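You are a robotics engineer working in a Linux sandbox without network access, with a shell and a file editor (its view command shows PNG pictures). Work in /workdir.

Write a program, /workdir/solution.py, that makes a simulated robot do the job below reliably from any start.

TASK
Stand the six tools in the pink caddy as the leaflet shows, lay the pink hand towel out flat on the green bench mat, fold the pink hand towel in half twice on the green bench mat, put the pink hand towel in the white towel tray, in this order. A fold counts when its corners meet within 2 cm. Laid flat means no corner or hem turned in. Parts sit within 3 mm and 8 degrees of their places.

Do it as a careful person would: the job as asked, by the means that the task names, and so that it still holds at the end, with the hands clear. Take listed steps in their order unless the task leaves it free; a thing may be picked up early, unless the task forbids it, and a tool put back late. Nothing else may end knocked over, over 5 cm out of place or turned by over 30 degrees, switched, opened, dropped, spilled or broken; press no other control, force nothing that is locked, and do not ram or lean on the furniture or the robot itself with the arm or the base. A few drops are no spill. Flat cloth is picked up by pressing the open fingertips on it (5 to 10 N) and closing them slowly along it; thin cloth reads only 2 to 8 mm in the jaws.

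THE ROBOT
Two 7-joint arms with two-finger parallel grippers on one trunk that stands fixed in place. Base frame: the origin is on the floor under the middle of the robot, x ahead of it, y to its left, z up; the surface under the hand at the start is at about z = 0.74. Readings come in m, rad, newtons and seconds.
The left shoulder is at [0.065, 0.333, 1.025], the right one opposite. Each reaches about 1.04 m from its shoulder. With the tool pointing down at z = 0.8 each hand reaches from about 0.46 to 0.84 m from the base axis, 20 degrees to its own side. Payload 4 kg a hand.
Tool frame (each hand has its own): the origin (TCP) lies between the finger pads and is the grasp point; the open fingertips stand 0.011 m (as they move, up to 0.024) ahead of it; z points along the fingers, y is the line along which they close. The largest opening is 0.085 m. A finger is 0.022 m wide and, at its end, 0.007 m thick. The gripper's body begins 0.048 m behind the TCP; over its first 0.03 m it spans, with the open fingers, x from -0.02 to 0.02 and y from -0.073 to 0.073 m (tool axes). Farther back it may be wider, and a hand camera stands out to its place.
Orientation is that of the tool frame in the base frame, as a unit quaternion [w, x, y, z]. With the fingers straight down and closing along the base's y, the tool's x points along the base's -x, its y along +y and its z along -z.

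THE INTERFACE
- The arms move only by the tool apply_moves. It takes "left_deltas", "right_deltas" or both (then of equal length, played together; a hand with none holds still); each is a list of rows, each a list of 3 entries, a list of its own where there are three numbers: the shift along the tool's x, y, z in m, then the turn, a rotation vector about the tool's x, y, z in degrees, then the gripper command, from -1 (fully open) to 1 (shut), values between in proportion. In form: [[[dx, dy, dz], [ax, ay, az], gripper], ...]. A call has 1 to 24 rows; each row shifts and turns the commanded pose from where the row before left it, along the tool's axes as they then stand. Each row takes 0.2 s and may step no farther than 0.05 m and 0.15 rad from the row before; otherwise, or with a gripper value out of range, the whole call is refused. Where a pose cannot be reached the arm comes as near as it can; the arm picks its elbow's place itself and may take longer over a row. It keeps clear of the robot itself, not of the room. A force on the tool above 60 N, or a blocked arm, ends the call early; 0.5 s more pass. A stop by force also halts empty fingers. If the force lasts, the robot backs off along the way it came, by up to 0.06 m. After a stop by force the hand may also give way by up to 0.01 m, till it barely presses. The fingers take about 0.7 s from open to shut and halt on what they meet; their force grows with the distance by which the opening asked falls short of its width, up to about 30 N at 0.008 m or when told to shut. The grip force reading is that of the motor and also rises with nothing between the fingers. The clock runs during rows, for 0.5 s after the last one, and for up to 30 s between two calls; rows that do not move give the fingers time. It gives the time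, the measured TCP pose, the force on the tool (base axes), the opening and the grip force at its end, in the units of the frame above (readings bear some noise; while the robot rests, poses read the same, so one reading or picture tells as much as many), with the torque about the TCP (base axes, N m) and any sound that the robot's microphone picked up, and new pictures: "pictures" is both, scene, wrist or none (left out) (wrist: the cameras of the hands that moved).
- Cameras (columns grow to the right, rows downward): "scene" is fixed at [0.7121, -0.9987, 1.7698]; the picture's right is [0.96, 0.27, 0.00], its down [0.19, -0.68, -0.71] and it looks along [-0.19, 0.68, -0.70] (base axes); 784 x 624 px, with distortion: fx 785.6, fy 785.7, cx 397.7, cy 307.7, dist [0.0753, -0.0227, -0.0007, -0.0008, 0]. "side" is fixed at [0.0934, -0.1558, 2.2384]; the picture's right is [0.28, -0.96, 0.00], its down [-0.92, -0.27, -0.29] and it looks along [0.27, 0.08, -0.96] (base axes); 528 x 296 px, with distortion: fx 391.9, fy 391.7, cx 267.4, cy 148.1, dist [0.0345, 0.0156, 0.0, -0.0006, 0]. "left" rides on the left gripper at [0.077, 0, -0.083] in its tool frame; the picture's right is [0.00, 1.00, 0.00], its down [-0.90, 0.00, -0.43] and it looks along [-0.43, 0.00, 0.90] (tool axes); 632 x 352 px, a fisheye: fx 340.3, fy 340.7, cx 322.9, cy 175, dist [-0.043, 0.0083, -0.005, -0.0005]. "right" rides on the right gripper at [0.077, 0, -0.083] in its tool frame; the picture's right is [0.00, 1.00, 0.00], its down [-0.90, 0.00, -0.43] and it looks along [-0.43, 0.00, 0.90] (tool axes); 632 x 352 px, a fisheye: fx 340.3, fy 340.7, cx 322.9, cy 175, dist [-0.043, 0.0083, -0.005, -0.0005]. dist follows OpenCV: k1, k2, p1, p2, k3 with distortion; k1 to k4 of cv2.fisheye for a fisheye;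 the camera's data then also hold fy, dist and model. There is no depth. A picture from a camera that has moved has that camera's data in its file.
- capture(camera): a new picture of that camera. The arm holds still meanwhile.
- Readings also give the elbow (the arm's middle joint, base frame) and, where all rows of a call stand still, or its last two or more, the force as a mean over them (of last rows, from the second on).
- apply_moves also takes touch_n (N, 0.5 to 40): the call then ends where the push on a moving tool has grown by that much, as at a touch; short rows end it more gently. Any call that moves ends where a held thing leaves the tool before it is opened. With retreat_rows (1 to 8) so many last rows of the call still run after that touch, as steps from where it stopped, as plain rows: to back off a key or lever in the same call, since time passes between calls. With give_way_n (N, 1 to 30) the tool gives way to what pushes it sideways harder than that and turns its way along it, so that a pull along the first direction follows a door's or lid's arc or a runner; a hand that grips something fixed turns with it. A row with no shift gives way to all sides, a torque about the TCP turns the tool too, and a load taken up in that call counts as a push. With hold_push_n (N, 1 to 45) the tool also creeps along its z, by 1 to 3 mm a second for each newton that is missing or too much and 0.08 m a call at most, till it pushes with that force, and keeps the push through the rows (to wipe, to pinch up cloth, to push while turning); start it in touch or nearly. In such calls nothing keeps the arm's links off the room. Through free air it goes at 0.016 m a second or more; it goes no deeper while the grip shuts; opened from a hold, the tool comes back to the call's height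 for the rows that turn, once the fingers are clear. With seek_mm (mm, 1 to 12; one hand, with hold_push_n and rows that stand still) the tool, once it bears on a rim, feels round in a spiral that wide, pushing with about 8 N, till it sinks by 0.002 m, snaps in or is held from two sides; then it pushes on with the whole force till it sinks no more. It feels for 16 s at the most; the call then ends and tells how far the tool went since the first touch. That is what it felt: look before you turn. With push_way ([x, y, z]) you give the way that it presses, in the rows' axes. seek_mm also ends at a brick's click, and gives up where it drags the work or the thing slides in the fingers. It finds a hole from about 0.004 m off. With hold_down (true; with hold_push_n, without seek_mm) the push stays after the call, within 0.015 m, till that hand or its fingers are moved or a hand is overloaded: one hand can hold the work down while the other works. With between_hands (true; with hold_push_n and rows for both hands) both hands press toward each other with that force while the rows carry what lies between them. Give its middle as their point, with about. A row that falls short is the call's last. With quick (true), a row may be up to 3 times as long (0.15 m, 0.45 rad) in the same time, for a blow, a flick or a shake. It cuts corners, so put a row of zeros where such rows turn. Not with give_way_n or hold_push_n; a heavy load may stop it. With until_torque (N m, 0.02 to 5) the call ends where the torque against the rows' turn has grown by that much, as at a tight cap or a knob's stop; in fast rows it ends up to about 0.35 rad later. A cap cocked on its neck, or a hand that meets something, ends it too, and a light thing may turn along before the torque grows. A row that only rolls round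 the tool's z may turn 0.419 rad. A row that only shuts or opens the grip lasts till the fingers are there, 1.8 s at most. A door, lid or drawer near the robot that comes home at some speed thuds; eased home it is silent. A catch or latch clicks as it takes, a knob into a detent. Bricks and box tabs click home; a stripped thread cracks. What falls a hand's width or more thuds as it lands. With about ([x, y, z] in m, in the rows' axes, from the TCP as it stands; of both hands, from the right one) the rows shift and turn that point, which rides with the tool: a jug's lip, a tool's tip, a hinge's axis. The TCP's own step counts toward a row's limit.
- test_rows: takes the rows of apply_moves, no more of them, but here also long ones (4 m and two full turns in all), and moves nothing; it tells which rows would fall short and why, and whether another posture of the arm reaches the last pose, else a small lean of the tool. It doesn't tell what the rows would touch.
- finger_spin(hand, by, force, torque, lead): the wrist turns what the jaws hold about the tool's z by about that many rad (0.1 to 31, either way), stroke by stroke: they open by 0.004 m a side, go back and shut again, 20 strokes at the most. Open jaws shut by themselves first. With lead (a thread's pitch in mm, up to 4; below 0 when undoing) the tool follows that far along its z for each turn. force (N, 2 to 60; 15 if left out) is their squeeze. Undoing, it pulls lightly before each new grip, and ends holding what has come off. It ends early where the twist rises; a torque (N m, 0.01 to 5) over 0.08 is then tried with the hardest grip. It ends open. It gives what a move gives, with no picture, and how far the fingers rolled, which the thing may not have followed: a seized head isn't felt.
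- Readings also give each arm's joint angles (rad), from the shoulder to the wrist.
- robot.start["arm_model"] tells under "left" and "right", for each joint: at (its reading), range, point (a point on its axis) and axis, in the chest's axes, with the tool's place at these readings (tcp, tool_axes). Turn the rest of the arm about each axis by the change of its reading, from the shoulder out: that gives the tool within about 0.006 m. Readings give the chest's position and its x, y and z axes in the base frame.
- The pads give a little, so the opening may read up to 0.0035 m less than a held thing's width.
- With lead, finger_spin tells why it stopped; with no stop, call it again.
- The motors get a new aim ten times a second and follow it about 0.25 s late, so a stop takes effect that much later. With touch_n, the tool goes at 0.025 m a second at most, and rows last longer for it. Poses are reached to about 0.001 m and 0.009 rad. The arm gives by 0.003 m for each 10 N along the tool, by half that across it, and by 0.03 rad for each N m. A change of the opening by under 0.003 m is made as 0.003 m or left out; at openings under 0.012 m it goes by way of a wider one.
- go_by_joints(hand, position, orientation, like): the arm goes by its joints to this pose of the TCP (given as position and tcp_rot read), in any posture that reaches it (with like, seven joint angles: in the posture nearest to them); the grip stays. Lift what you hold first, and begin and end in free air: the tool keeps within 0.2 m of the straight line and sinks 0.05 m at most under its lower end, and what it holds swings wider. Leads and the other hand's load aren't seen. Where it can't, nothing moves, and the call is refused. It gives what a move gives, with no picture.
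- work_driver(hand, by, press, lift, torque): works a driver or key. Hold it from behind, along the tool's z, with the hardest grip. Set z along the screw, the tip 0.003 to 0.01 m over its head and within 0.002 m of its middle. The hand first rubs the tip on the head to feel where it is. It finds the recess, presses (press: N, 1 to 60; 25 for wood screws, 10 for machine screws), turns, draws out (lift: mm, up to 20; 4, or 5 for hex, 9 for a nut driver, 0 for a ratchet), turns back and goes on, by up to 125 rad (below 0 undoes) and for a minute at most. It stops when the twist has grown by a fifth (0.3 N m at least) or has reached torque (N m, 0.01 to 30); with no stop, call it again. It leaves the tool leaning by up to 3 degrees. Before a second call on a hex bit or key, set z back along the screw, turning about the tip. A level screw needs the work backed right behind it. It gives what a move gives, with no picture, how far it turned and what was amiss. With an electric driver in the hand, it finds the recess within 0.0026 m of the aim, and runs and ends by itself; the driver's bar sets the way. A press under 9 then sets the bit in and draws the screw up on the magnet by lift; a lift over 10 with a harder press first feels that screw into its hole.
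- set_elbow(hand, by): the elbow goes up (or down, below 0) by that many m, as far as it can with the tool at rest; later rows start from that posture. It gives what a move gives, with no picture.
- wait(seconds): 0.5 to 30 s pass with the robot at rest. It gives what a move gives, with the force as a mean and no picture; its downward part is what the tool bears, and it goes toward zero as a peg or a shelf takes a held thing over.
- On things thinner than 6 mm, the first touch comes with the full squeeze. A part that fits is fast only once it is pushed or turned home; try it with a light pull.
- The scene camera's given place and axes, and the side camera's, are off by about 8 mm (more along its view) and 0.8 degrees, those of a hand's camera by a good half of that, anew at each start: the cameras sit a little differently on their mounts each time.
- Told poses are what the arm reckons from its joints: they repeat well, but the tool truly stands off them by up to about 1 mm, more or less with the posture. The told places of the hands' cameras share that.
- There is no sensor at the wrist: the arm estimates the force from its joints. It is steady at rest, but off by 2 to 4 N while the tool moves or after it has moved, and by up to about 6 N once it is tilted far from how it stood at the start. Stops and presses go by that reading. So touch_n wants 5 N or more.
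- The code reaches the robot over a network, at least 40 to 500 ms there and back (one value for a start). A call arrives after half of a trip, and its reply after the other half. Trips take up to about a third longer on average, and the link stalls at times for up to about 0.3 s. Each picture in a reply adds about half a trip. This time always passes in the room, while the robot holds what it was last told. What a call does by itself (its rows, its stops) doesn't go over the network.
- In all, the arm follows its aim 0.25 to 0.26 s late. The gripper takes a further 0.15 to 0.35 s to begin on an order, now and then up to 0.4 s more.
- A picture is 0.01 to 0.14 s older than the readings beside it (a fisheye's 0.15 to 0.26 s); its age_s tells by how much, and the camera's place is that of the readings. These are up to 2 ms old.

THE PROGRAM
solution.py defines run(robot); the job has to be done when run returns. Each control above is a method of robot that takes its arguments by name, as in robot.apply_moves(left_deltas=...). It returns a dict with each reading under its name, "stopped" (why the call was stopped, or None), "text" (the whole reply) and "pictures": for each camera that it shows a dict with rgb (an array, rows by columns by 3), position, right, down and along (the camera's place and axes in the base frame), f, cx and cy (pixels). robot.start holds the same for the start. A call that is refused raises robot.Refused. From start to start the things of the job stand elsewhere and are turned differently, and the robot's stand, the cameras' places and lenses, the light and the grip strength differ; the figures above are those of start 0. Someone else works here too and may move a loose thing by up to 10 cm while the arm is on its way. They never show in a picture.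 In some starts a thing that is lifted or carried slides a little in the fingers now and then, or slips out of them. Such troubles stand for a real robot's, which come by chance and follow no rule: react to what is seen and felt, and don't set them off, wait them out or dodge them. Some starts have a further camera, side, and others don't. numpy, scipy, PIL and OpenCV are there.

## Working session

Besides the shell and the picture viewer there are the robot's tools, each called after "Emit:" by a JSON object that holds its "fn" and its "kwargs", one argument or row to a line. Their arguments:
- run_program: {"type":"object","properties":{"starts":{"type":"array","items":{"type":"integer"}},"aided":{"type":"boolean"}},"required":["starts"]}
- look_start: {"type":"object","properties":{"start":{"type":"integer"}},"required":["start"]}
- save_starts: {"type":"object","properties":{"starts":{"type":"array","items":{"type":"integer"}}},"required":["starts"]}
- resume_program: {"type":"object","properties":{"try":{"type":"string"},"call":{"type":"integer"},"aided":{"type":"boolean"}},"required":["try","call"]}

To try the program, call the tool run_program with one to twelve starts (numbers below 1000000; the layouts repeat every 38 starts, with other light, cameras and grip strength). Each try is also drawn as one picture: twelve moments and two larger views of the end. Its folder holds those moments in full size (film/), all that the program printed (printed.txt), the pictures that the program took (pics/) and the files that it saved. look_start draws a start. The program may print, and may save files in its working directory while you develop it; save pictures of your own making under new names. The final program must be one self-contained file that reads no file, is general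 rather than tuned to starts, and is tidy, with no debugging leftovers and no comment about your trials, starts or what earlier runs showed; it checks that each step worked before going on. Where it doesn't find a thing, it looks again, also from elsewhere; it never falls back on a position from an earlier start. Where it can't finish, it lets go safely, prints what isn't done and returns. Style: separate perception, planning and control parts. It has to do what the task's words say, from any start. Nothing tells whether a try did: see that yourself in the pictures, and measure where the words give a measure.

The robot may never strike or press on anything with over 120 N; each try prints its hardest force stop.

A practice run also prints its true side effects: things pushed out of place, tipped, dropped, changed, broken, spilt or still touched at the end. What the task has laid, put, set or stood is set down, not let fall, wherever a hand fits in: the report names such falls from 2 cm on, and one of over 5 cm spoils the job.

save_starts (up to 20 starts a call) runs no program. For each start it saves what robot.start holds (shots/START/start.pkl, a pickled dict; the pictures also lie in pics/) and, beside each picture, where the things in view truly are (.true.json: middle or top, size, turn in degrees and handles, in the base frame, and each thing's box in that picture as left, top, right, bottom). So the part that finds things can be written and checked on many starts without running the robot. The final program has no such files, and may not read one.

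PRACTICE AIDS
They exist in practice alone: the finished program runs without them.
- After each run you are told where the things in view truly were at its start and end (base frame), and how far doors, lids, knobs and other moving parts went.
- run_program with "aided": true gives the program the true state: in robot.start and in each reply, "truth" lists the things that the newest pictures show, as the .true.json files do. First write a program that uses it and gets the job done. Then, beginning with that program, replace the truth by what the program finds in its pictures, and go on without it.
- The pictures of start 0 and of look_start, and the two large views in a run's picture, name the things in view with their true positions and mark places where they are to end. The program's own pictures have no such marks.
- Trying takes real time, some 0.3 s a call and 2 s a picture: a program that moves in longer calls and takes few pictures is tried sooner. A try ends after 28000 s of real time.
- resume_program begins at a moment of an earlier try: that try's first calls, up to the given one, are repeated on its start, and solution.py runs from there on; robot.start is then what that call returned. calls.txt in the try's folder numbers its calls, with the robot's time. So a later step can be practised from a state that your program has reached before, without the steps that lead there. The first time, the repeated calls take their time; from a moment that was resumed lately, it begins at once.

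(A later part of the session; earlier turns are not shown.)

View /workdir/view/v.png

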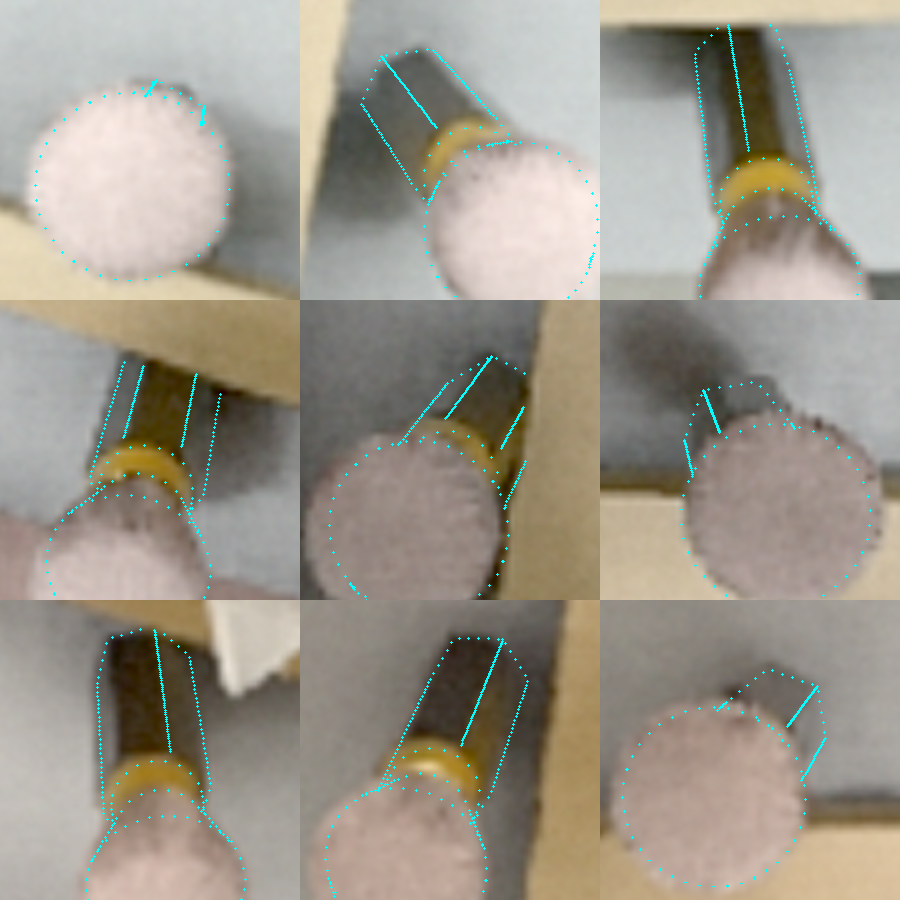

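```bash
cd /workdir && wc -l src/*.py && cat src/a_core.py src/b_model.py
```

```text
  111 src/a_core.py
  251 src/b_model.py
    1 src/b_model0.py
  103 src/c_cam.py
  173 src/c_find.py
  151 src/c_fit.py
   24 src/c_towel.py
   99 src/d_kin.py
  264 src/d_plan.py
  182 src/e_rig.py
  211 src/e_tools.py
    9 src/f_run.py
 1579 total
"""Fills the manicure caddy, then spreads the hand towel, folds it twice and puts it in the tray.

The file has four parts: models of the things, perception (pictures to poses), planning (poses to
grasps and arm postures) and control (moves, and the checked steps of the job).
"""
import functools
import itertools
import math
from dataclasses import dataclass, field

import cv2
import numpy as np
from scipy import ndimage
from scipy.optimize import least_squares
from scipy.spatial.transform import Rotation

# ======================================================================================
# Geometry
# ======================================================================================

HANDS = ("left", "right")
UP = np.array([0.0, 0.0, 1.0])
TOOL_DOWN = np.diag([-1.0, 1.0, -1.0])


def rot(axis, degrees):
    """Rotation matrix about 'x', 'y', 'z' or a vector."""
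    if isinstance(axis, str):
        axis = np.eye(3)["xyz".index(axis)]
    return Rotation.from_rotvec(unit(axis) * math.radians(degrees)).as_matrix()


def unit(v):
    v = np.asarray(v, float)
    return v / (np.linalg.norm(v, axis=-1, keepdims=True) + 1e-12)


def at_height(xy, z):
    xy = np.asarray(xy, float)[..., :2]
    return np.concatenate([xy, np.full(xy.shape[:-1] + (1,), z)], axis=-1)


def heading(v):
    return math.degrees(math.atan2(v[1], v[0]))


def direction(degrees):
    return np.array([math.cos(math.radians(degrees)), math.sin(math.radians(degrees))])


def wrap(degrees, period=360.0):
    return (degrees + period / 2) % period - period / 2


def hand_axes(yaw, pitch=0.0):
    """Fingers down, turned by yaw; a pitch above 0 points them toward the camera's side."""
    return rot("z", yaw) @ TOOL_DOWN @ rot("y", pitch)


class Pose:
    """A rigid placement: position p and axes R."""

    def __init__(self, p, R=None):
        self.p = np.array(p, float)
        self.R = np.eye(3) if R is None else np.array(R, float)

    def __matmul__(self, other):
        return Pose(self.p + self.R @ other.p, self.R @ other.R)

    def inverse(self):
        return Pose(-self.R.T @ self.p, self.R.T)

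    def to_world(self, points):
        return np.asarray(points, float) @ self.R.T + self.p

    def to_local(self, points):
        return (np.asarray(points, float) - self.p) @ self.R

    def shifted(self, by):
        return Pose(self.p + by, self.R)

    def raised(self, by):
        return self.shifted(UP * by)

    def nudged(self, twist):
        """Shifted by twist[:3] and turned by twist[3:], both along its own axes."""
        return self @ Pose(twist[:3], Rotation.from_rotvec(twist[3:]).as_matrix())

    def turn_to(self, other):
        return Rotation.from_matrix(self.R.T @ other.R).as_rotvec()

    def toward(self, other, share):
        turn = Rotation.from_rotvec(self.turn_to(other) * share).as_matrix()
        return Pose(self.p + (other.p - self.p) * share, self.R @ turn)

    @property
    def yaw(self):
        return heading(self.R[:, 0])


def upright(xy, z, yaw):
    return Pose(at_height(xy, z), rot("z", yaw))


class Setback(Exception):
    """A step did not work out."""


class NoWay(Setback):
    """A hand cannot get to a place; it has not moved."""



# ======================================================================================
# Models: the sizes and colours of the robot and of the things
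# ======================================================================================

UPPER_ARM, FOREARM, TCP_TO_WRIST = 0.4208, 0.3144, 0.3095
FULL_OPENING = 0.085
CAMERA_ON_HAND = np.array([0.077, 0.0, -0.083])
BENCH_Z = 0.74
BOARD_FLOOR, CADDY_FLOOR = 0.004, 0.012

# Ranges of hue (degrees), saturation and lightness (1 for the grey bench top).
COLOURS = {
    "mat": ((136, 172), (0.14, 0.6), (0.15, 1.7)),
    "towel": ((-36, -7), (0.25, 1.1), (0.1, 2.0)),
    "caddy": ((-5, 20), (0.12, 0.42), (0.4, 2.2)),
    "wood": ((29, 46), (0.24, 0.64), (0.35, 1.8)),
    "amber": ((34.5, 52), (0.63, 1.1), (0.25, 1.9)),
    "orange": ((16, 33.5), (0.6, 1.1), (0.25, 1.9)),
    "purple": ((-102, -50), (0.28, 1.1), (0.05, 2.2)),
    "green": ((56, 128), (0.42, 1.1), (0.1, 1.0)),
    "teal": ((52, 178), (0.14, 0.75), (0.1, 0.9)),
    "glass": ((60, 205), (0.04, 0.16), (0.5, 2.0)),
    "bristle": ((-4, 29), (0.11, 0.55), (0.3, 1.8)),
    "black": (None, (-1.0, 1.1), (-1.0, 0.33)),
    "white": (None, (-1.0, 0.23), (0.55, 2.5)),
}


def ellipse(a, b, count=20):
    t = np.arange(count) * 2 * math.pi / count
    return np.c_[a * np.cos(t), b * np.sin(t)]


def circle(diameter):
    return ellipse(diameter / 2, diameter / 2)


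def rounded_box(length, width, radius, count=4):
    corners = []
    for k, signs in enumerate([(1, 1), (-1, 1), (-1, -1), (1, -1)]):
        centre = np.array(signs) * [length / 2 - radius, width / 2 - radius]
        corners += [centre + radius * direction(90 * k + t) for t in np.linspace(0, 90, count)]
    return np.array(corners)


def box(length, width):
    return np.array([(1, 1), (-1, 1), (-1, -1), (1, -1)]) * [length / 2, width / 2]


def hexagon(across_flats):
    return np.array([across_flats / math.sqrt(3) * direction(30 + 60 * k) for k in range(6)])


def triangle(to_side, to_tip):
    """An even triangle with cut tips; one tip points along +y."""
    half = (2 * to_side - to_tip) / math.sqrt(3)
    return np.array([to_tip * direction(t) + side * half * direction(t + 90)
                     for t in (90, 210, 330) for side in (-1, 1)])


def points_along(starts, ends, spacing):
    """Evenly spread points on straight edges, and the edges' directions there."""
    counts = np.maximum(1, np.round(np.linalg.norm(ends - starts, axis=1) / spacing)).astype(int)
    edge = np.repeat(np.arange(len(counts)), counts)
    share = (np.arange(len(edge)) - np.repeat(np.cumsum(counts) - counts, counts) + 0.5) / counts[edge]
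    return starts[edge] + share[:, None] * (ends - starts)[edge], unit(ends - starts)[edge]


class Solid:
    """A convex piece of one colour: a section raised from z0 to z1, at the top scaled and shifted."""

    def __init__(self, colour, section, z0, z1, taper=1.0, lean=(0.0, 0.0)):
        self.colour, self.section, self.z0, self.z1 = colour, section, z0, z1
        low, high = at_height(section, z0), at_height(section * taper + lean, z1)
        n = len(section)
        side = unit(np.cross(np.roll(low, -1, axis=0) - low, high - low))
        self.normals = np.vstack([side, -UP, UP])
        self.offsets = np.r_[(side * low).sum(axis=1), -z0, z1]
        self.corners = np.r_[low, high]
        self.centre = self.corners.mean(axis=0)
        index = np.arange(n)
        self.starts = np.r_[low, high, low]
        self.ends = np.r_[np.roll(low, -1, axis=0), np.roll(high, -1, axis=0), high]
        self.faces = np.c_[np.r_[index, index, index], np.r_[[n] * n, [n + 1] * n, np.roll(index, 1)]]

    def outline(self, eye, spacing):
        """Points and directions along the edges that bound the piece as seen from the eye."""
        facing = self.normals @ eye > self.offsets
        edges = facing[self.faces[:, 0]] != facing[self.faces[:, 1]]
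        return points_along(self.starts[edges], self.ends[edges], spacing)

    def creases(self, eye, spacing):
        """Points and directions along the edges between two sides that are both turned to the eye."""
        facing = self.normals @ unit((eye - self.centre) * [1, 1, 0]) > 0.35
        edges = facing[self.faces].all(axis=1)
        return points_along(self.starts[edges], self.ends[edges], spacing)

    def hides(self, eye, points, swell=0.0):
        """Which of the points have the piece between them and the eye."""
        start = self.normals @ eye - self.offsets - swell
        rate = (points - eye) @ self.normals.T
        with np.errstate(divide="ignore", invalid="ignore"):
            t = -start / rate
        enter = np.where(rate < 0, t, -np.inf).max(axis=-1)
        leave = np.where(rate >= 0, t, np.inf).min(axis=-1)
        return (enter < leave) & (enter < 1) & (leave > 0)

    def gaps(self, points):
        """How far each point is outside the piece, at the least; below 0 inside."""
        return (points @ self.normals.T - self.offsets).max(axis=-1)


def block(x, y, z, lean=(0.0, 0.0)):
    """A box between the given pairs of bounds."""
    return Solid(None, box(np.ptp(x), np.ptp(y)) + [np.mean(x), np.mean(y)], min(z), max(z), lean=lean)


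@dataclass(eq=False)
class Shape:
    """A thing in its own frame: the origin under its middle, z up."""
    name: str
    solids: list
    holes: list = field(default_factory=list)
    spacing: float = 0.002

    @property
    def height(self):
        return max(solid.z1 for solid in self.solids)

    @property
    def footprint(self):
        return self.solids[0].section

    def wireframe(self):
        """Points on all edges, one for each small cell of space that they pass."""
        points = np.vstack([np.r_[solid.corners, points_along(solid.starts, solid.ends, 0.008)[0]]
                            for solid in self.solids])
        return points[np.unique(np.round(points / 0.005), axis=0, return_index=True)[1]]

    def gaps(self, points):
        return np.min([solid.gaps(points) for solid in self.solids], axis=0)

    def hides(self, eye, points, swell=0.0):
        return np.any([solid.hides(eye, points, swell) for solid in self.solids], axis=0)


@dataclass(eq=False)
class Tool(Shape):
    """A tool, with its sockets and how it is gripped.

    It looks the same again after a turn by its symmetry. Flats are the turns of the hand against
    it at which the pads meet faces; at the turn lying_flat they close level when it lies on its
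    side. The fingertips come down to grip_height above its foot, pitched by least_tilt or more,
    and it gives by up to squash. Creased is a piece whose sides show different shades.
    """
    hole: np.ndarray = None
    in_caddy: float = 0.0
    in_board: float = 0.0
    symmetry: int = 360
    flats: tuple = (0,)
    lying_flat: int = 0
    grip_height: float = 0.0
    least_tilt: int = 0
    squash: float = 0.0037
    creased: Solid = None


ROUND = 30
PEN_SECTION = triangle(0.0055, 0.0101)
BRUSH_HANDLE = Solid("black", hexagon(0.018), 0, 0.058)

# In the order of the leaflet's steps.
TOOLS = [
    Tool("almond oil bottle",
         [Solid("amber", circle(0.026), 0, 0.042), Solid("amber", circle(0.026), 0.042, 0.047, 0.7),
          Solid("amber", circle(0.016), 0.047, 0.08)],
         hole=circle(0.0272), in_caddy=-0.095, in_board=0.0205, symmetry=ROUND, flats=tuple(range(0, 180, ROUND)),
         grip_height=0.051),
    Tool("shine block", [Solid("purple", box(0.024, 0.024), 0, 0.09)],
         hole=box(0.0252, 0.0252), in_caddy=-0.055, in_board=0.1015, symmetry=90, flats=(0, 90),
         grip_height=0.054, squash=0.008),
    Tool("dusting brush",
         [BRUSH_HANDLE, Solid("amber", circle(0.017), 0.058, 0.068),
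          Solid("bristle", circle(0.016), 0.068, 0.087, 1.72), Solid("bristle", circle(0.0275), 0.087, 0.098, 0.7)],
         hole=hexagon(0.0192), in_caddy=0.0175, in_board=-0.103, symmetry=60, flats=(30, 90, 150), lying_flat=30,
         grip_height=0.031, least_tilt=40, creased=BRUSH_HANDLE),
    Tool("glass nail file",
         [Solid("teal", box(0.016, 0.004), 0, 0.048), Solid("glass", box(0.016, 0.004), 0.048, 0.124)],
         hole=box(0.0172, 0.0052), in_caddy=-0.0175, in_board=0.0615, symmetry=180, lying_flat=90, grip_height=0.07),
    Tool("balm stick",
         [Solid("green", ellipse(0.013, 0.008), 0, 0.046), Solid("white", ellipse(0.013, 0.008), 0.046, 0.074)],
         hole=ellipse(0.0136, 0.0086), in_caddy=0.095, in_board=-0.0605, symmetry=180, lying_flat=90,
         grip_height=0.043),
    Tool("corrector pen", [Solid("orange", PEN_SECTION, 0, 0.078), Solid("white", PEN_SECTION, 0.078, 0.112)],
         hole=triangle(0.0061, 0.0107), in_caddy=0.055, in_board=-0.02, symmetry=120, flats=(0, 60, 120),
         lying_flat=90, grip_height=0.062),
]
CADDY = Shape("caddy", [Solid("caddy", rounded_box(0.24, 0.07, 0.011), 0, 0.04)],
              [at_height(tool.hole + [tool.in_caddy, 0], 0.039) for tool in TOOLS], 0.005)
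BOARD = Shape("parts board", [Solid("wood", rounded_box(0.246, 0.08, 0.008), 0, 0.024)],
              [at_height(tool.hole + [tool.in_board, 0], 0.0235) for tool in TOOLS], 0.005)
MAT = Shape("bench mat", [Solid("mat", rounded_box(0.42, 0.40, 0.02), -0.001, 0)], spacing=0.008)
TRAY = Shape("towel tray", [Solid("white", rounded_box(0.215, 0.265, 0.02), 0, 0.03)], spacing=0.008)

# The fixed furniture, and the space in which the leaflet may stand, in the mat's frame.
BENCH_FRONT = -0.238
FURNITURE = Shape("furniture", [block((-1.0, 1.0), (0.62, 0.7), (-0.7, 1.5)),
                                block((0.245, 0.6), (-0.7, 0.7), (0.62, 1.5))])
LEAFLET_SPACE = Shape("leaflet", [block((0.175, 0.4), (-0.28, 0.36), (0, 0.27), lean=(0.1, 0))])
ROBOT_STAND = Shape("stand", [block((-0.3, 0.14), (-0.6, 0.6), (0.5, 0.875))])


def socket(tool, holder, holder_pose):
    """Where the tool stands in the caddy or in the board."""
    return holder_pose @ Pose([tool.in_caddy, 0, CADDY_FLOOR] if holder is CADDY else [tool.in_board, 0, BOARD_FLOOR])


def lying(tool, foot_xy, bearing):
    """The tool on its side on the bench, its top toward the bearing."""
    R = rot("z", bearing) @ rot("y", 90) @ rot("z", -tool.lying_flat)
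    return Pose(at_height(foot_xy, BENCH_Z - (tool.solids[0].corners @ R[2]).min()), R)


def fingertip_reach(opening):
    """How far the fingertips stand ahead of the TCP."""
    return 0.024 - 0.013 * (opening / FULL_OPENING) ** 2.4


def gripper(opening):
    return gripper_opened_by(round(max(opening, 0.0) * 1000))


@functools.cache
def gripper_opened_by(millimetres):
    """Fingers, their links, body, wrist and camera, in the tool frame."""
    half, tip = millimetres / 2000, fingertip_reach(millimetres / 1000)
    solids = []
    for side in (-1, 1):
        solids += [block((-0.011, 0.011), (side * half, side * (half + 0.008)), (tip - 0.018, tip)),
                   block((-0.011, 0.011), (side * half, side * (half + 0.015)), (tip - 0.04, tip - 0.018)),
                   block((-0.02, 0.02), (side * (half + 0.004), side * (half + 0.03)), (-0.048, tip - 0.04))]
    span = min(0.073, half + 0.052)
    return Shape("gripper", solids + [
        block((-0.02, 0.02), (-span, span), (-0.11, -0.048)),
        Solid(None, ellipse(0.046, 0.046, 8), -0.24, -0.078),
        block((-0.055, 0), (-0.017, 0.017), (-0.125, -0.082)),
        block((0.04, 0.102), (-0.015, 0.015), (-0.125, -0.075)),
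        block((0.03, 0.082), (-0.047, 0.047), (-0.175, -0.13))])
```

```bash
cd /workdir && cat src/c_cam.py src/c_fit.py
```

```text
# ======================================================================================
# Perception
# ======================================================================================


def grey_of(rgb, known=None):
    """The logarithm of the colour that the grey bench top has in a picture.

    With the grey that the same camera showed before, only the brightness is found anew.
    """
    pixels = np.log(cv2.blur(rgb, (5, 5))[::4, ::4].reshape(-1, 3) + 6.0)
    pixels = pixels[pixels.mean(axis=1) > 4.2]
    grey = np.full(3, 5.1) if known is None else known
    for width in (0.25, 0.1, 0.05) if known is None else (0.06,):
        plain = pixels[np.ptp(pixels - grey, axis=1) < width]
        if len(plain) > 600:
            cast = np.median(plain - plain.mean(axis=1, keepdims=True), axis=0) if known is None else grey
            grey = cast - cast.mean() + np.median(plain.mean(axis=1))
    return grey


def ramp(value, low, high, soft):
    return np.clip((value - low) / soft + 0.5, 0, 1) * np.clip((high - value) / soft + 0.5, 0, 1)


def colour_match(tones, colour):
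    """How well (0 to 1) the tones, as View.tones gives them, fit a named colour."""
    (hue, saturation, light), (hues, saturations, lights) = tones, COLOURS[colour]
    match = ramp(light, *lights, 0.06) * ramp(saturation, *saturations, 0.03)
    if hues:
        half = (hues[1] - hues[0]) / 2
        match = match * ramp(wrap(hue - hues[0] - half), -half, half, 3.0)
    return match.astype(np.float32)


def sample(image, pixels):
    """Bilinear lookup at any array of pixel positions; 0 outside the picture."""
    flat = np.asarray(pixels, np.float32).reshape(-1, 2)
    grid = np.resize(flat, (len(flat) // 1024 + 1, 1024, 2))
    values = cv2.remap(image, grid, None, cv2.INTER_LINEAR).reshape((-1,) + image.shape[2:])
    return values[:len(flat)].reshape(np.shape(pixels)[:-1] + image.shape[2:])


class View:
    """One picture with its camera model."""

    def __init__(self, picture, mount_error=None, known_grey=None):
        self.rgb = np.ascontiguousarray(picture["rgb"], np.uint8)
        self.image = cv2.GaussianBlur(self.rgb.astype(np.float32), (0, 0), 0.7)
        self.grey = grey_of(self.rgb, known_grey)
        self.image_tones = self.tones(self.image)
        self.usable = np.ones(self.rgb.shape[:2], np.float32)
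        self.matches = {}
        u, _, v = np.linalg.svd(np.array([picture["right"], picture["down"], picture["along"]], float).T)
        self.told = Pose(picture["position"], u @ v)
        self.pose = self.told if mount_error is None else self.told.nudged(mount_error)
        self.focal = np.array([picture["f"], picture.get("fy", picture["f"])], float)
        self.centre = np.array([picture["cx"], picture["cy"]], float)
        self.dist = np.array(picture.get("dist", np.zeros(5)), float)
        self.fisheye = picture.get("model") == "fisheye"

    def tones(self, colours):
        """Hue (degrees), saturation and lightness, with the camera's colour cast taken out."""
        red, green, blue = np.moveaxis((colours + 6.0) * np.exp(-self.grey).astype(np.float32), -1, 0)
        light = np.maximum(np.maximum(red, green), blue)
        hue = np.degrees(np.arctan2(math.sqrt(3) * (green - blue), 2 * red - green - blue))
        return hue, (light - np.minimum(np.minimum(red, green), blue)) / (light + 0.03), light

    def match(self, colour):
        if colour not in self.matches:
            self.matches[colour] = colour_match(self.image_tones, colour) * self.usable
        return self.matches[colour]

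    def blank_out(self, solids, pose, border):
        """Marks what these solids cover, and so many pixels around, as not to be used."""
        for solid in solids:
            hull = cv2.convexHull(np.round(self.project(pose.to_world(solid.corners))).astype(np.int32))
            cv2.fillConvexPoly(self.usable, hull, 0.0)
            cv2.polylines(self.usable, [hull], True, 0.0, 2 * border)
        self.matches = {}

    def project(self, points, pose=None):
        X, k = (pose or self.pose).to_local(points), self.dist
        if self.fisheye:
            r = np.hypot(X[..., 0], X[..., 1]) + 1e-12
            t = np.minimum(np.arctan2(r, X[..., 2]), 1.5)
            t2 = t * t
            xy = X[..., :2] * (t * (1 + t2 * (k[0] + t2 * (k[1] + t2 * (k[2] + t2 * k[3])))) / r)[..., None]
        else:
            x, y = np.moveaxis(np.clip(X[..., :2] / np.maximum(X[..., 2:], 1e-3), -1.5, 1.5), -1, 0)
            r2 = x * x + y * y
            gain = 1 + r2 * (k[0] + r2 * (k[1] + r2 * k[4]))
            xy = np.stack([x * gain + 2 * k[2] * x * y + k[3] * (r2 + 2 * x * x),
                           y * gain + 2 * k[3] * x * y + k[2] * (r2 + 2 * y * y)], axis=-1)
        return xy * self.focal + self.centre

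    def shows(self, colour, points):
        return sample(self.match(colour), self.project(points))

    def covers(self, points):
        return sample(self.usable, self.project(points))


# ---------------------------------------------------------------- fitting models to edges


@dataclass
class Sighting:
    """One thing in one view: where it is thought to be, and what may stand before it."""
    view: View
    shape: Shape
    pose: Pose
    others: dict = field(default_factory=dict)
    camera: Pose = None


def in_sight(points, eye, things, swell=0.0):
    """Which of the points are hidden by none of the things (shapes with their poses)."""
    shown = np.ones(len(points), bool)
    for shape, pose in things.items():
        shown &= ~shape.hides(pose.to_local(eye), pose.to_local(points), swell)
    return shown


def expected_edges(sighting):
    """The visible edges of a thing: points, directions, colour, a point on their inner side, and kind."""
    shape, pose, camera = sighting.shape, sighting.pose, sighting.camera or sighting.view.pose
    eye = pose.to_local(camera.p)
    edges = []
    lines = [(solid, solid.outline(eye, shape.spacing), "outline") for solid in shape.solids]
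    if getattr(shape, "creased", None):
        lines.append((shape.creased, shape.creased.creases(eye, shape.spacing / 2), "crease"))
    for solid, (points, along), kind in lines:
        shown = in_sight(pose.to_world(points), camera.p, sighting.others, 0.0005)
        for other in shape.solids:
            if other is not solid:
                shown &= ~other.hides(eye, points, -0.0004)
        edges.append((points[shown], along[shown], solid.colour, solid.centre, kind))
    for rim in shape.holes:
        points, along = points_along(rim, np.roll(rim, -1, axis=0), 0.002)
        shown = in_sight(pose.to_world(points), camera.p, sighting.others, 0.0015)
        edges.append((points[shown], along[shown], shape.solids[0].colour, rim.mean(axis=0), "hole"))
    return [edge for edge in edges if len(edge[0])]


def measure_edges(sighting, reach):
    """Seeks each expected edge point across its edge, up to reach pixels away.

    Gives the points in the thing's frame, their normals in the picture, where along these each
    was found, and how clearly (0 to 1).
    """
    view, pose = sighting.view, sighting.pose
    steps = np.arange(-reach - 2.5, reach + 2.51, 0.5)
    found = [(np.zeros((0, 3)), np.zeros((0, 2)), np.zeros(0), np.zeros(0))]
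    for points, along, colour, middle, kind in expected_edges(sighting):
        pixels = view.project(pose.to_world(points), sighting.camera)
        tangent = unit(view.project(pose.to_world(points + 1e-4 * along), sighting.camera) - pixels)
        normal = tangent[:, ::-1] * [1, -1]
        inward = view.project(pose.to_world(points + 0.01 * (middle - points)), sighting.camera) - pixels
        normal *= np.where(((normal * inward).sum(axis=1) > 0) == (kind == "hole"), 1, -1)[:, None]
        keep = np.min([sample(view.usable, pixels + t * normal) for t in (-3, 3)], axis=0) > 0.99
        if not keep.any():
            continue
        points, pixels, tangent, normal = points[keep], pixels[keep], tangent[keep], normal[keep]
        line = pixels[:, None] + steps[:, None] * normal[:, None]
        profile = np.mean([sample(view.image, line + t * tangent[:, None]) for t in (-1, 0, 1)], axis=0)
        change = profile[:, 6:-4] - profile[:, 4:-6]
        level = profile[:, :-10].mean(axis=-1) + profile[:, 10:].mean(axis=-1) + 30
        match = colour_match(view.tones(profile), colour)
        if kind == "hole":
            slope, gate = np.maximum(-change.mean(axis=-1), 0), match[:, :-10]
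        elif kind == "crease":
            slope, gate = np.linalg.norm(change, axis=-1), match[:, :-10] * match[:, 10:]
        else:
            slope, gate = np.linalg.norm(change, axis=-1), match[:, :-10] * (1 - match[:, 10:])
        peak = slope >= ndimage.maximum_filter1d(slope, 3, axis=1, mode="constant", cval=np.inf)
        clarity = np.minimum(slope / level / 0.02, 4.0) * gate * peak
        best = np.argmax(clarity * np.exp(-0.5 * (steps[5:-5] / reach) ** 2), axis=1).clip(1, slope.shape[1] - 2)
        rows = np.arange(len(best))
        before, top, after = (slope[rows, best + k] for k in (-1, 0, 1))
        offset = steps[5:-5][best] + 0.25 * np.clip((after - before) / (2 * top - before - after + 1e-6), -1, 1)
        found.append((points, normal, (pixels * normal).sum(axis=1) + offset, np.minimum(clarity[rows, best], 1.0)))
    return [np.concatenate(column) for column in zip(*found)]


@dataclass
class Fit:
    """The unknowns that were found, and how many edge points were expected and were met."""
    values: np.ndarray
    expected: int
    met: int

    @property
    def share(self):
        return self.met / max(self.expected, 1)


def fit_edges(sightings_for, leeway, reaches=(8, 5, 3, 2)):
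    """Finds the unknowns (zero give or take leeway) that lay the expected edges on the seen ones."""
    leeway = np.array(leeway, float)
    x = np.zeros(len(leeway))
    for reach in reaches:
        measured = [measure_edges(sighting, reach) for sighting in sightings_for(x * leeway)]
        clarity = np.concatenate([m[3] for m in measured])

        def misfit(x):
            return np.concatenate([(s.view.project(s.pose.to_world(points), s.camera) * normal).sum(axis=1) - place
                                   for s, (points, normal, place, _) in zip(sightings_for(x * leeway), measured)])

        error = misfit(x)
        J = np.array([(misfit(x + 1e-3 * e) - error) / 1e-3 for e in np.eye(len(x))]).T
        step = np.zeros(len(x))
        for scale in np.geomspace(reach, max(0.5, reach / 5), 6):
            weight = clarity / (1 + ((error + J @ step) / scale) ** 2) ** 2
            step = -np.linalg.solve(J.T @ (J * weight[:, None]) + np.eye(len(x)), J.T @ (weight * error) + x)
        x = x + step
    return Fit(x * leeway, len(error), int(((np.abs(error + J @ step) < 1.2) & (clarity > 0.3)).sum()))


def slid(pose, values):
    """The pose after a shift (x, y) and a turn in the bench's plane."""
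    return Pose(pose.p + [values[0], values[1], 0], rot("z", math.degrees(values[2])) @ pose.R)


def without(things, *shapes):
    return {shape: pose for shape, pose in things.items() if shape not in shapes and shape is not MAT}


def track(shape, pose, views, things, reaches=(8, 5, 3, 2), leeway=(0.004, 0.004, 0.1)):
    """Refines the pose of a thing on the bench. Gives the pose and the fit."""
    others = without(things, shape)
    if isinstance(shape, Tool) and shape.symmetry == ROUND and pose.R[2, 2] > 0.9:
        leeway = (leeway[0], leeway[1], 1e-4)
    fit = fit_edges(lambda x: [Sighting(view, shape, slid(pose, x), others) for view in views], leeway, reaches)
    return slid(pose, fit.values), fit


def calibrate(views, things, loose, reaches=(14, 10, 7, 5, 3, 2, 2)):
    """Finds how a camera sits off its told place, from the edges of caddy and mat.

    The poses of the loose things are found along with it. Gives the error, these poses and the fit.
    """
    def poses(x):
        return {shape: slid(things[shape], x[6 + 3 * k:]) for k, shape in enumerate(loose)}

    def sightings(x):
        placed = {**things, **poses(x)}
        return [Sighting(view, shape, placed[shape], without(things, shape), view.told.nudged(x[:6]))
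                for view in views for shape in (CADDY, MAT)]

    fit = fit_edges(sightings, [0.005] * 3 + [0.01] * 3 + [0.01, 0.01, 0.03] * len(loose), reaches)
    return fit.values[:6], poses(fit.values), fit
```

```bash
cd /workdir && cat src/c_find.py src/c_towel.py
```

```text
# ---------------------------------------------------------------- finding things


class Chart:
    """A grid over a part of the bench; rows run along x, columns along y."""

    def __init__(self, low, high, cell):
        self.low, self.cell = np.array(low[:2], float), cell
        self.xy = np.moveaxis(np.mgrid[low[0]:high[0]:cell, low[1]:high[1]:cell], 0, -1)

    def index(self, xy):
        """Column and row of places on the bench."""
        return ((np.asarray(xy)[..., :2] - self.low) / self.cell)[..., ::-1]

    def place(self, index):
        return self.low + np.asarray(index, float)[..., ::-1] * self.cell

    def shows(self, views, colours, z):
        points = at_height(self.xy, z)
        return np.max([view.shows(colour, points) for view in views for colour in colours], axis=0)


def bench_chart(mat, cell):
    return Chart(mat.p[:2] + [BENCH_FRONT - 0.02, -0.75], mat.p[:2] + [0.26, 0.63], cell)


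def off_footprint(shape, pose, xy):
    """How far places on the bench lie outside an upright thing's footprint; below 0 inside."""
    solid = shape.solids[0]
    return (pose.to_local(at_height(xy, 0.0))[..., :2] @ solid.normals[:-2, :2].T - solid.offsets[:-2]).max(axis=-1)


def best_stamp(shape, evidence, chart, yaws, band, ring):
    """Where the footprint has most evidence in a band inside its rim and least in a ring outside.

    Gives the pose and the difference of the two means.
    """
    count = math.ceil((np.linalg.norm(shape.footprint, axis=1).max() + ring) / chart.cell)
    stamp = np.moveaxis(np.mgrid[-count:count + 1, -count:count + 1], 0, -1) * chart.cell
    best = (None, -np.inf)
    for yaw in yaws:
        depth = off_footprint(shape, upright((0, 0), 0, yaw), stamp)
        inside, outside = ramp(depth, -band, 0, chart.cell), ramp(depth, 0, ring, chart.cell)
        kernel = (inside / inside.sum() - outside / outside.sum()).astype(np.float32)
        score = cv2.filter2D(evidence.astype(np.float32), -1, kernel, borderType=cv2.BORDER_CONSTANT)
        cell = np.unravel_index(score.argmax(), score.shape)
        if score[cell] > best[1]:
            best = (upright(chart.xy[cell], BENCH_Z, yaw), float(score[cell]))
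    return best


def find_mat(views):
    chart = Chart((0.0, -0.8), (1.2, 0.8), 0.005)
    pose, score = best_stamp(MAT, chart.shows(views, ("mat", "towel"), BENCH_Z), chart, [0], 0.06, 0.04)
    return pose if score > 0.2 else None


def find_holder(shape, views, things):
    """The caddy or the board; its holes tell which way round it stands."""
    chart = bench_chart(things[MAT], 0.004)
    evidence = chart.shows(views, [shape.solids[0].colour], BENCH_Z + 0.7 * shape.height)
    pose, score = best_stamp(shape, evidence, chart, range(0, 180, 4), 0.025, 0.02)
    if score < 0.25:
        return None
    fits = [track(shape, pose @ Pose(np.zeros(3), rot("z", turn)), views, things, (12, 8, 5, 3, 2), (0.01, 0.01, 0.1))
            for turn in (0, 180)]
    pose, fit = max(fits, key=lambda found: found[1].met)
    return pose if fit.share > 0.25 else None


def find_tray(view, mat):
    """The tray, by the thin bright line of its rim."""
    chart = bench_chart(mat, 0.0025)
    _, saturation, light = view.image_tones
    ridge = cv2.morphologyEx(np.log(light), cv2.MORPH_TOPHAT, np.ones((7, 7), np.uint8))
    ridge = np.minimum(ridge / 0.1, 1.0) * (saturation < 0.15) * (light > 0.7) * view.usable
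    evidence = sample(ridge.astype(np.float32), view.project(at_height(chart.xy, BENCH_Z + TRAY.height)))
    pose, score = best_stamp(TRAY, evidence, chart, np.arange(-90, 90, 1.5), 0.004, 0.012)
    return pose if score > 0.25 else None


def likeness(tool, feet, axis, views):
    """How well the views show a tool with its foot at each of these places and its top along the axis."""
    score = {solid.colour: np.zeros(len(feet)) for solid in tool.solids}
    count = {solid.colour: np.zeros(len(feet)) for solid in tool.solids}
    for view in views:
        front = view.pose.p - feet - axis * tool.height / 2
        front = unit(front - (front @ axis)[:, None] * axis)
        side = np.cross(axis, front)
        for solid in tool.solids:
            near, far = solid.offsets[:-2].min(), np.linalg.norm(solid.corners[:, :2], axis=1).max() + 0.004
            probes = [(feet + z * axis + near * front, [feet + z * axis + sign * far * side for sign in (-1, 1)], 1)
                      for z in np.arange(solid.z0 + 0.004, solid.z1, 0.008)]
            if solid is tool.solids[-1]:
                top = feet + tool.height * axis
                probes.append((top, [top - far * front + 0.003 * axis], 3))
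            for inside, outside, weight in probes:
                beside = 0 if solid.colour == "white" else np.mean([view.shows(solid.colour, p) for p in outside], axis=0)
                score[solid.colour] += weight * view.shows(solid.colour, inside) * (1 - 0.7 * beside)
                count[solid.colour] += weight * view.covers(inside)
    shares = [score[colour] / (count[colour] + 1) for colour in score]
    return (np.mean(shares, axis=0) + np.min(shares, axis=0)) / 2


def tool_guesses(tool, views, things):
    """Poses worth a closer look: in either socket, standing loose, lying."""
    guesses = [socket(tool, holder, things[holder]) for holder in (BOARD, CADDY) if holder in things]
    xy = bench_chart(things[MAT], 0.003).xy.reshape(-1, 2)
    key = [solid for solid in tool.solids if solid.colour != "white"][-1]
    stances = [[upright((0, 0), BENCH_Z, 0)], [lying(tool, (0, 0), bearing) for bearing in range(0, 360, 12)]]
    for poses in stances:
        spots = at_height(xy, poses[0].to_world(key.centre)[2])
        spots = spots[np.mean([view.shows(key.colour, spots) for view in views], axis=0) > 0.55 - 0.1 * min(len(views), 3)]
        spots = spots[::len(spots) * len(poses) // 20000 + 1]
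        if len(spots):
            feet = [spots - pose.R @ key.centre for pose in poses]
            scores = np.array([likeness(tool, f, pose.R[:, 2], views) for f, pose in zip(feet, poses)])
            k, i = np.unravel_index(scores.argmax(), scores.shape)
            turns = [0] if len(poses) > 1 else range(0, tool.symmetry, 20 if tool.symmetry > ROUND else ROUND)
            if scores[k, i] > 0.2:
                guesses += [Pose(feet[k][i], poses[k].R @ rot("z", turn)) for turn in turns]
    return guesses


def stands(pose):
    return pose.R[2, 2] > 0.9


def find_tool(tool, views, things):
    """The pose of a tool that the views bear out best, or None."""
    best, most = None, 0.0
    for guess in tool_guesses(tool, views, things):
        in_socket = stands(guess) and guess.p[2] > BENCH_Z + BOARD_FLOOR / 2
        pose, fit = track(tool, guess, views, things, leeway=(0.001, 0.001, 0.01) if in_socket else (0.005, 0.005, 0.2))
        if in_socket:
            possible = np.linalg.norm(pose.p - guess.p) < 0.005
        else:
            possible = not stands(pose) or all(off_footprint(holder, things[holder], pose.p) > 0
                                               for holder in (BOARD, CADDY) if holder in things)
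        colours = likeness(tool, pose.p[None], pose.R[:, 2], views)[0]
        score = colours * fit.share * math.sqrt(fit.met)
        if possible and fit.met >= 20 and fit.share > 0.25 and colours > 0.2 and score > most:
            best, most = pose, score
    return best


def find_held(tool, held, hand, view, tipped):
    """How a tool sits in the hand that gripped it as held; None if the view does not show it there.

    It may have slid along its length, or tipped between the pads. Both are read from the order of
    its colours along its middle line.
    """
    rays = (hand @ held).to_world(np.outer(np.arange(-0.06, tool.height + 0.04, 0.0005), UP))
    rays = rays[view.covers(rays) > 0.5]
    shown = {solid.colour: view.shows(solid.colour, rays) for solid in tool.solids}
    background = 1 - np.max([shown[colour] for colour in shown if colour not in ("white", "glass")], axis=0)
    far = view.pose.p + 3 * (rays - view.pose.p)
    pivot = Pose(held.to_world(UP * (tool.grip_height + 0.012)))

    def agreement(slide, tip):
        pose = pivot @ Pose(np.zeros(3), rot("y", tip)) @ pivot.inverse() @ held @ Pose(-slide * UP)
        eye, ends = (hand @ pose).to_local(view.pose.p), (hand @ pose).to_local(far)
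        match, covered = background.copy(), np.zeros(len(rays), bool)
        for solid in tool.solids:
            hit = solid.hides(eye, ends)
            match[hit], covered = shown[solid.colour][hit], covered | hit
        return match.sum() - (12 if tipped else 100) * (tip != 0) - 100 * abs(slide), match[covered].sum() / (covered.sum() + 1), pose

    _, share, pose = max(itertools.starmap(agreement, itertools.product(np.arange(-0.008, 0.032, 0.001), range(-20, 21))),
                         key=lambda found: found[0])
    return pose if share > 0.4 else None


# ---------------------------------------------------------------- the towel's outline


def towel_outline(views, mat, z=BENCH_Z + 0.003):
    """The outline of the towel from above, counterclockwise, or None."""
    chart = bench_chart(mat, 0.0015)
    mask = ndimage.binary_opening(chart.shows(views, ["towel"], z) > 0.5)
    mask = ndimage.binary_closing(mask, iterations=2)
    contours, _ = cv2.findContours(mask.astype(np.uint8), cv2.RETR_EXTERNAL, cv2.CHAIN_APPROX_NONE)
    if not contours:
        return None
    outline = chart.place(max(contours, key=cv2.contourArea)[:, 0])
    area = cv2.contourArea(outline.astype(np.float32), oriented=True)
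    return outline[::int(np.sign(area))] if abs(area) > 0.004 else None


def heap_of(outline):
    """The crumpled towel as a thing to keep clear of: its shape and pose."""
    middle = outline.mean(axis=0)
    hull = cv2.convexHull((outline - middle).astype(np.float32))
    section = cv2.approxPolyDP(hull, 0.005, True)[:, 0].astype(float)
    return Shape("towel", [Solid("towel", section, 0, 0.05)]), upright(middle, BENCH_Z, 0)
```

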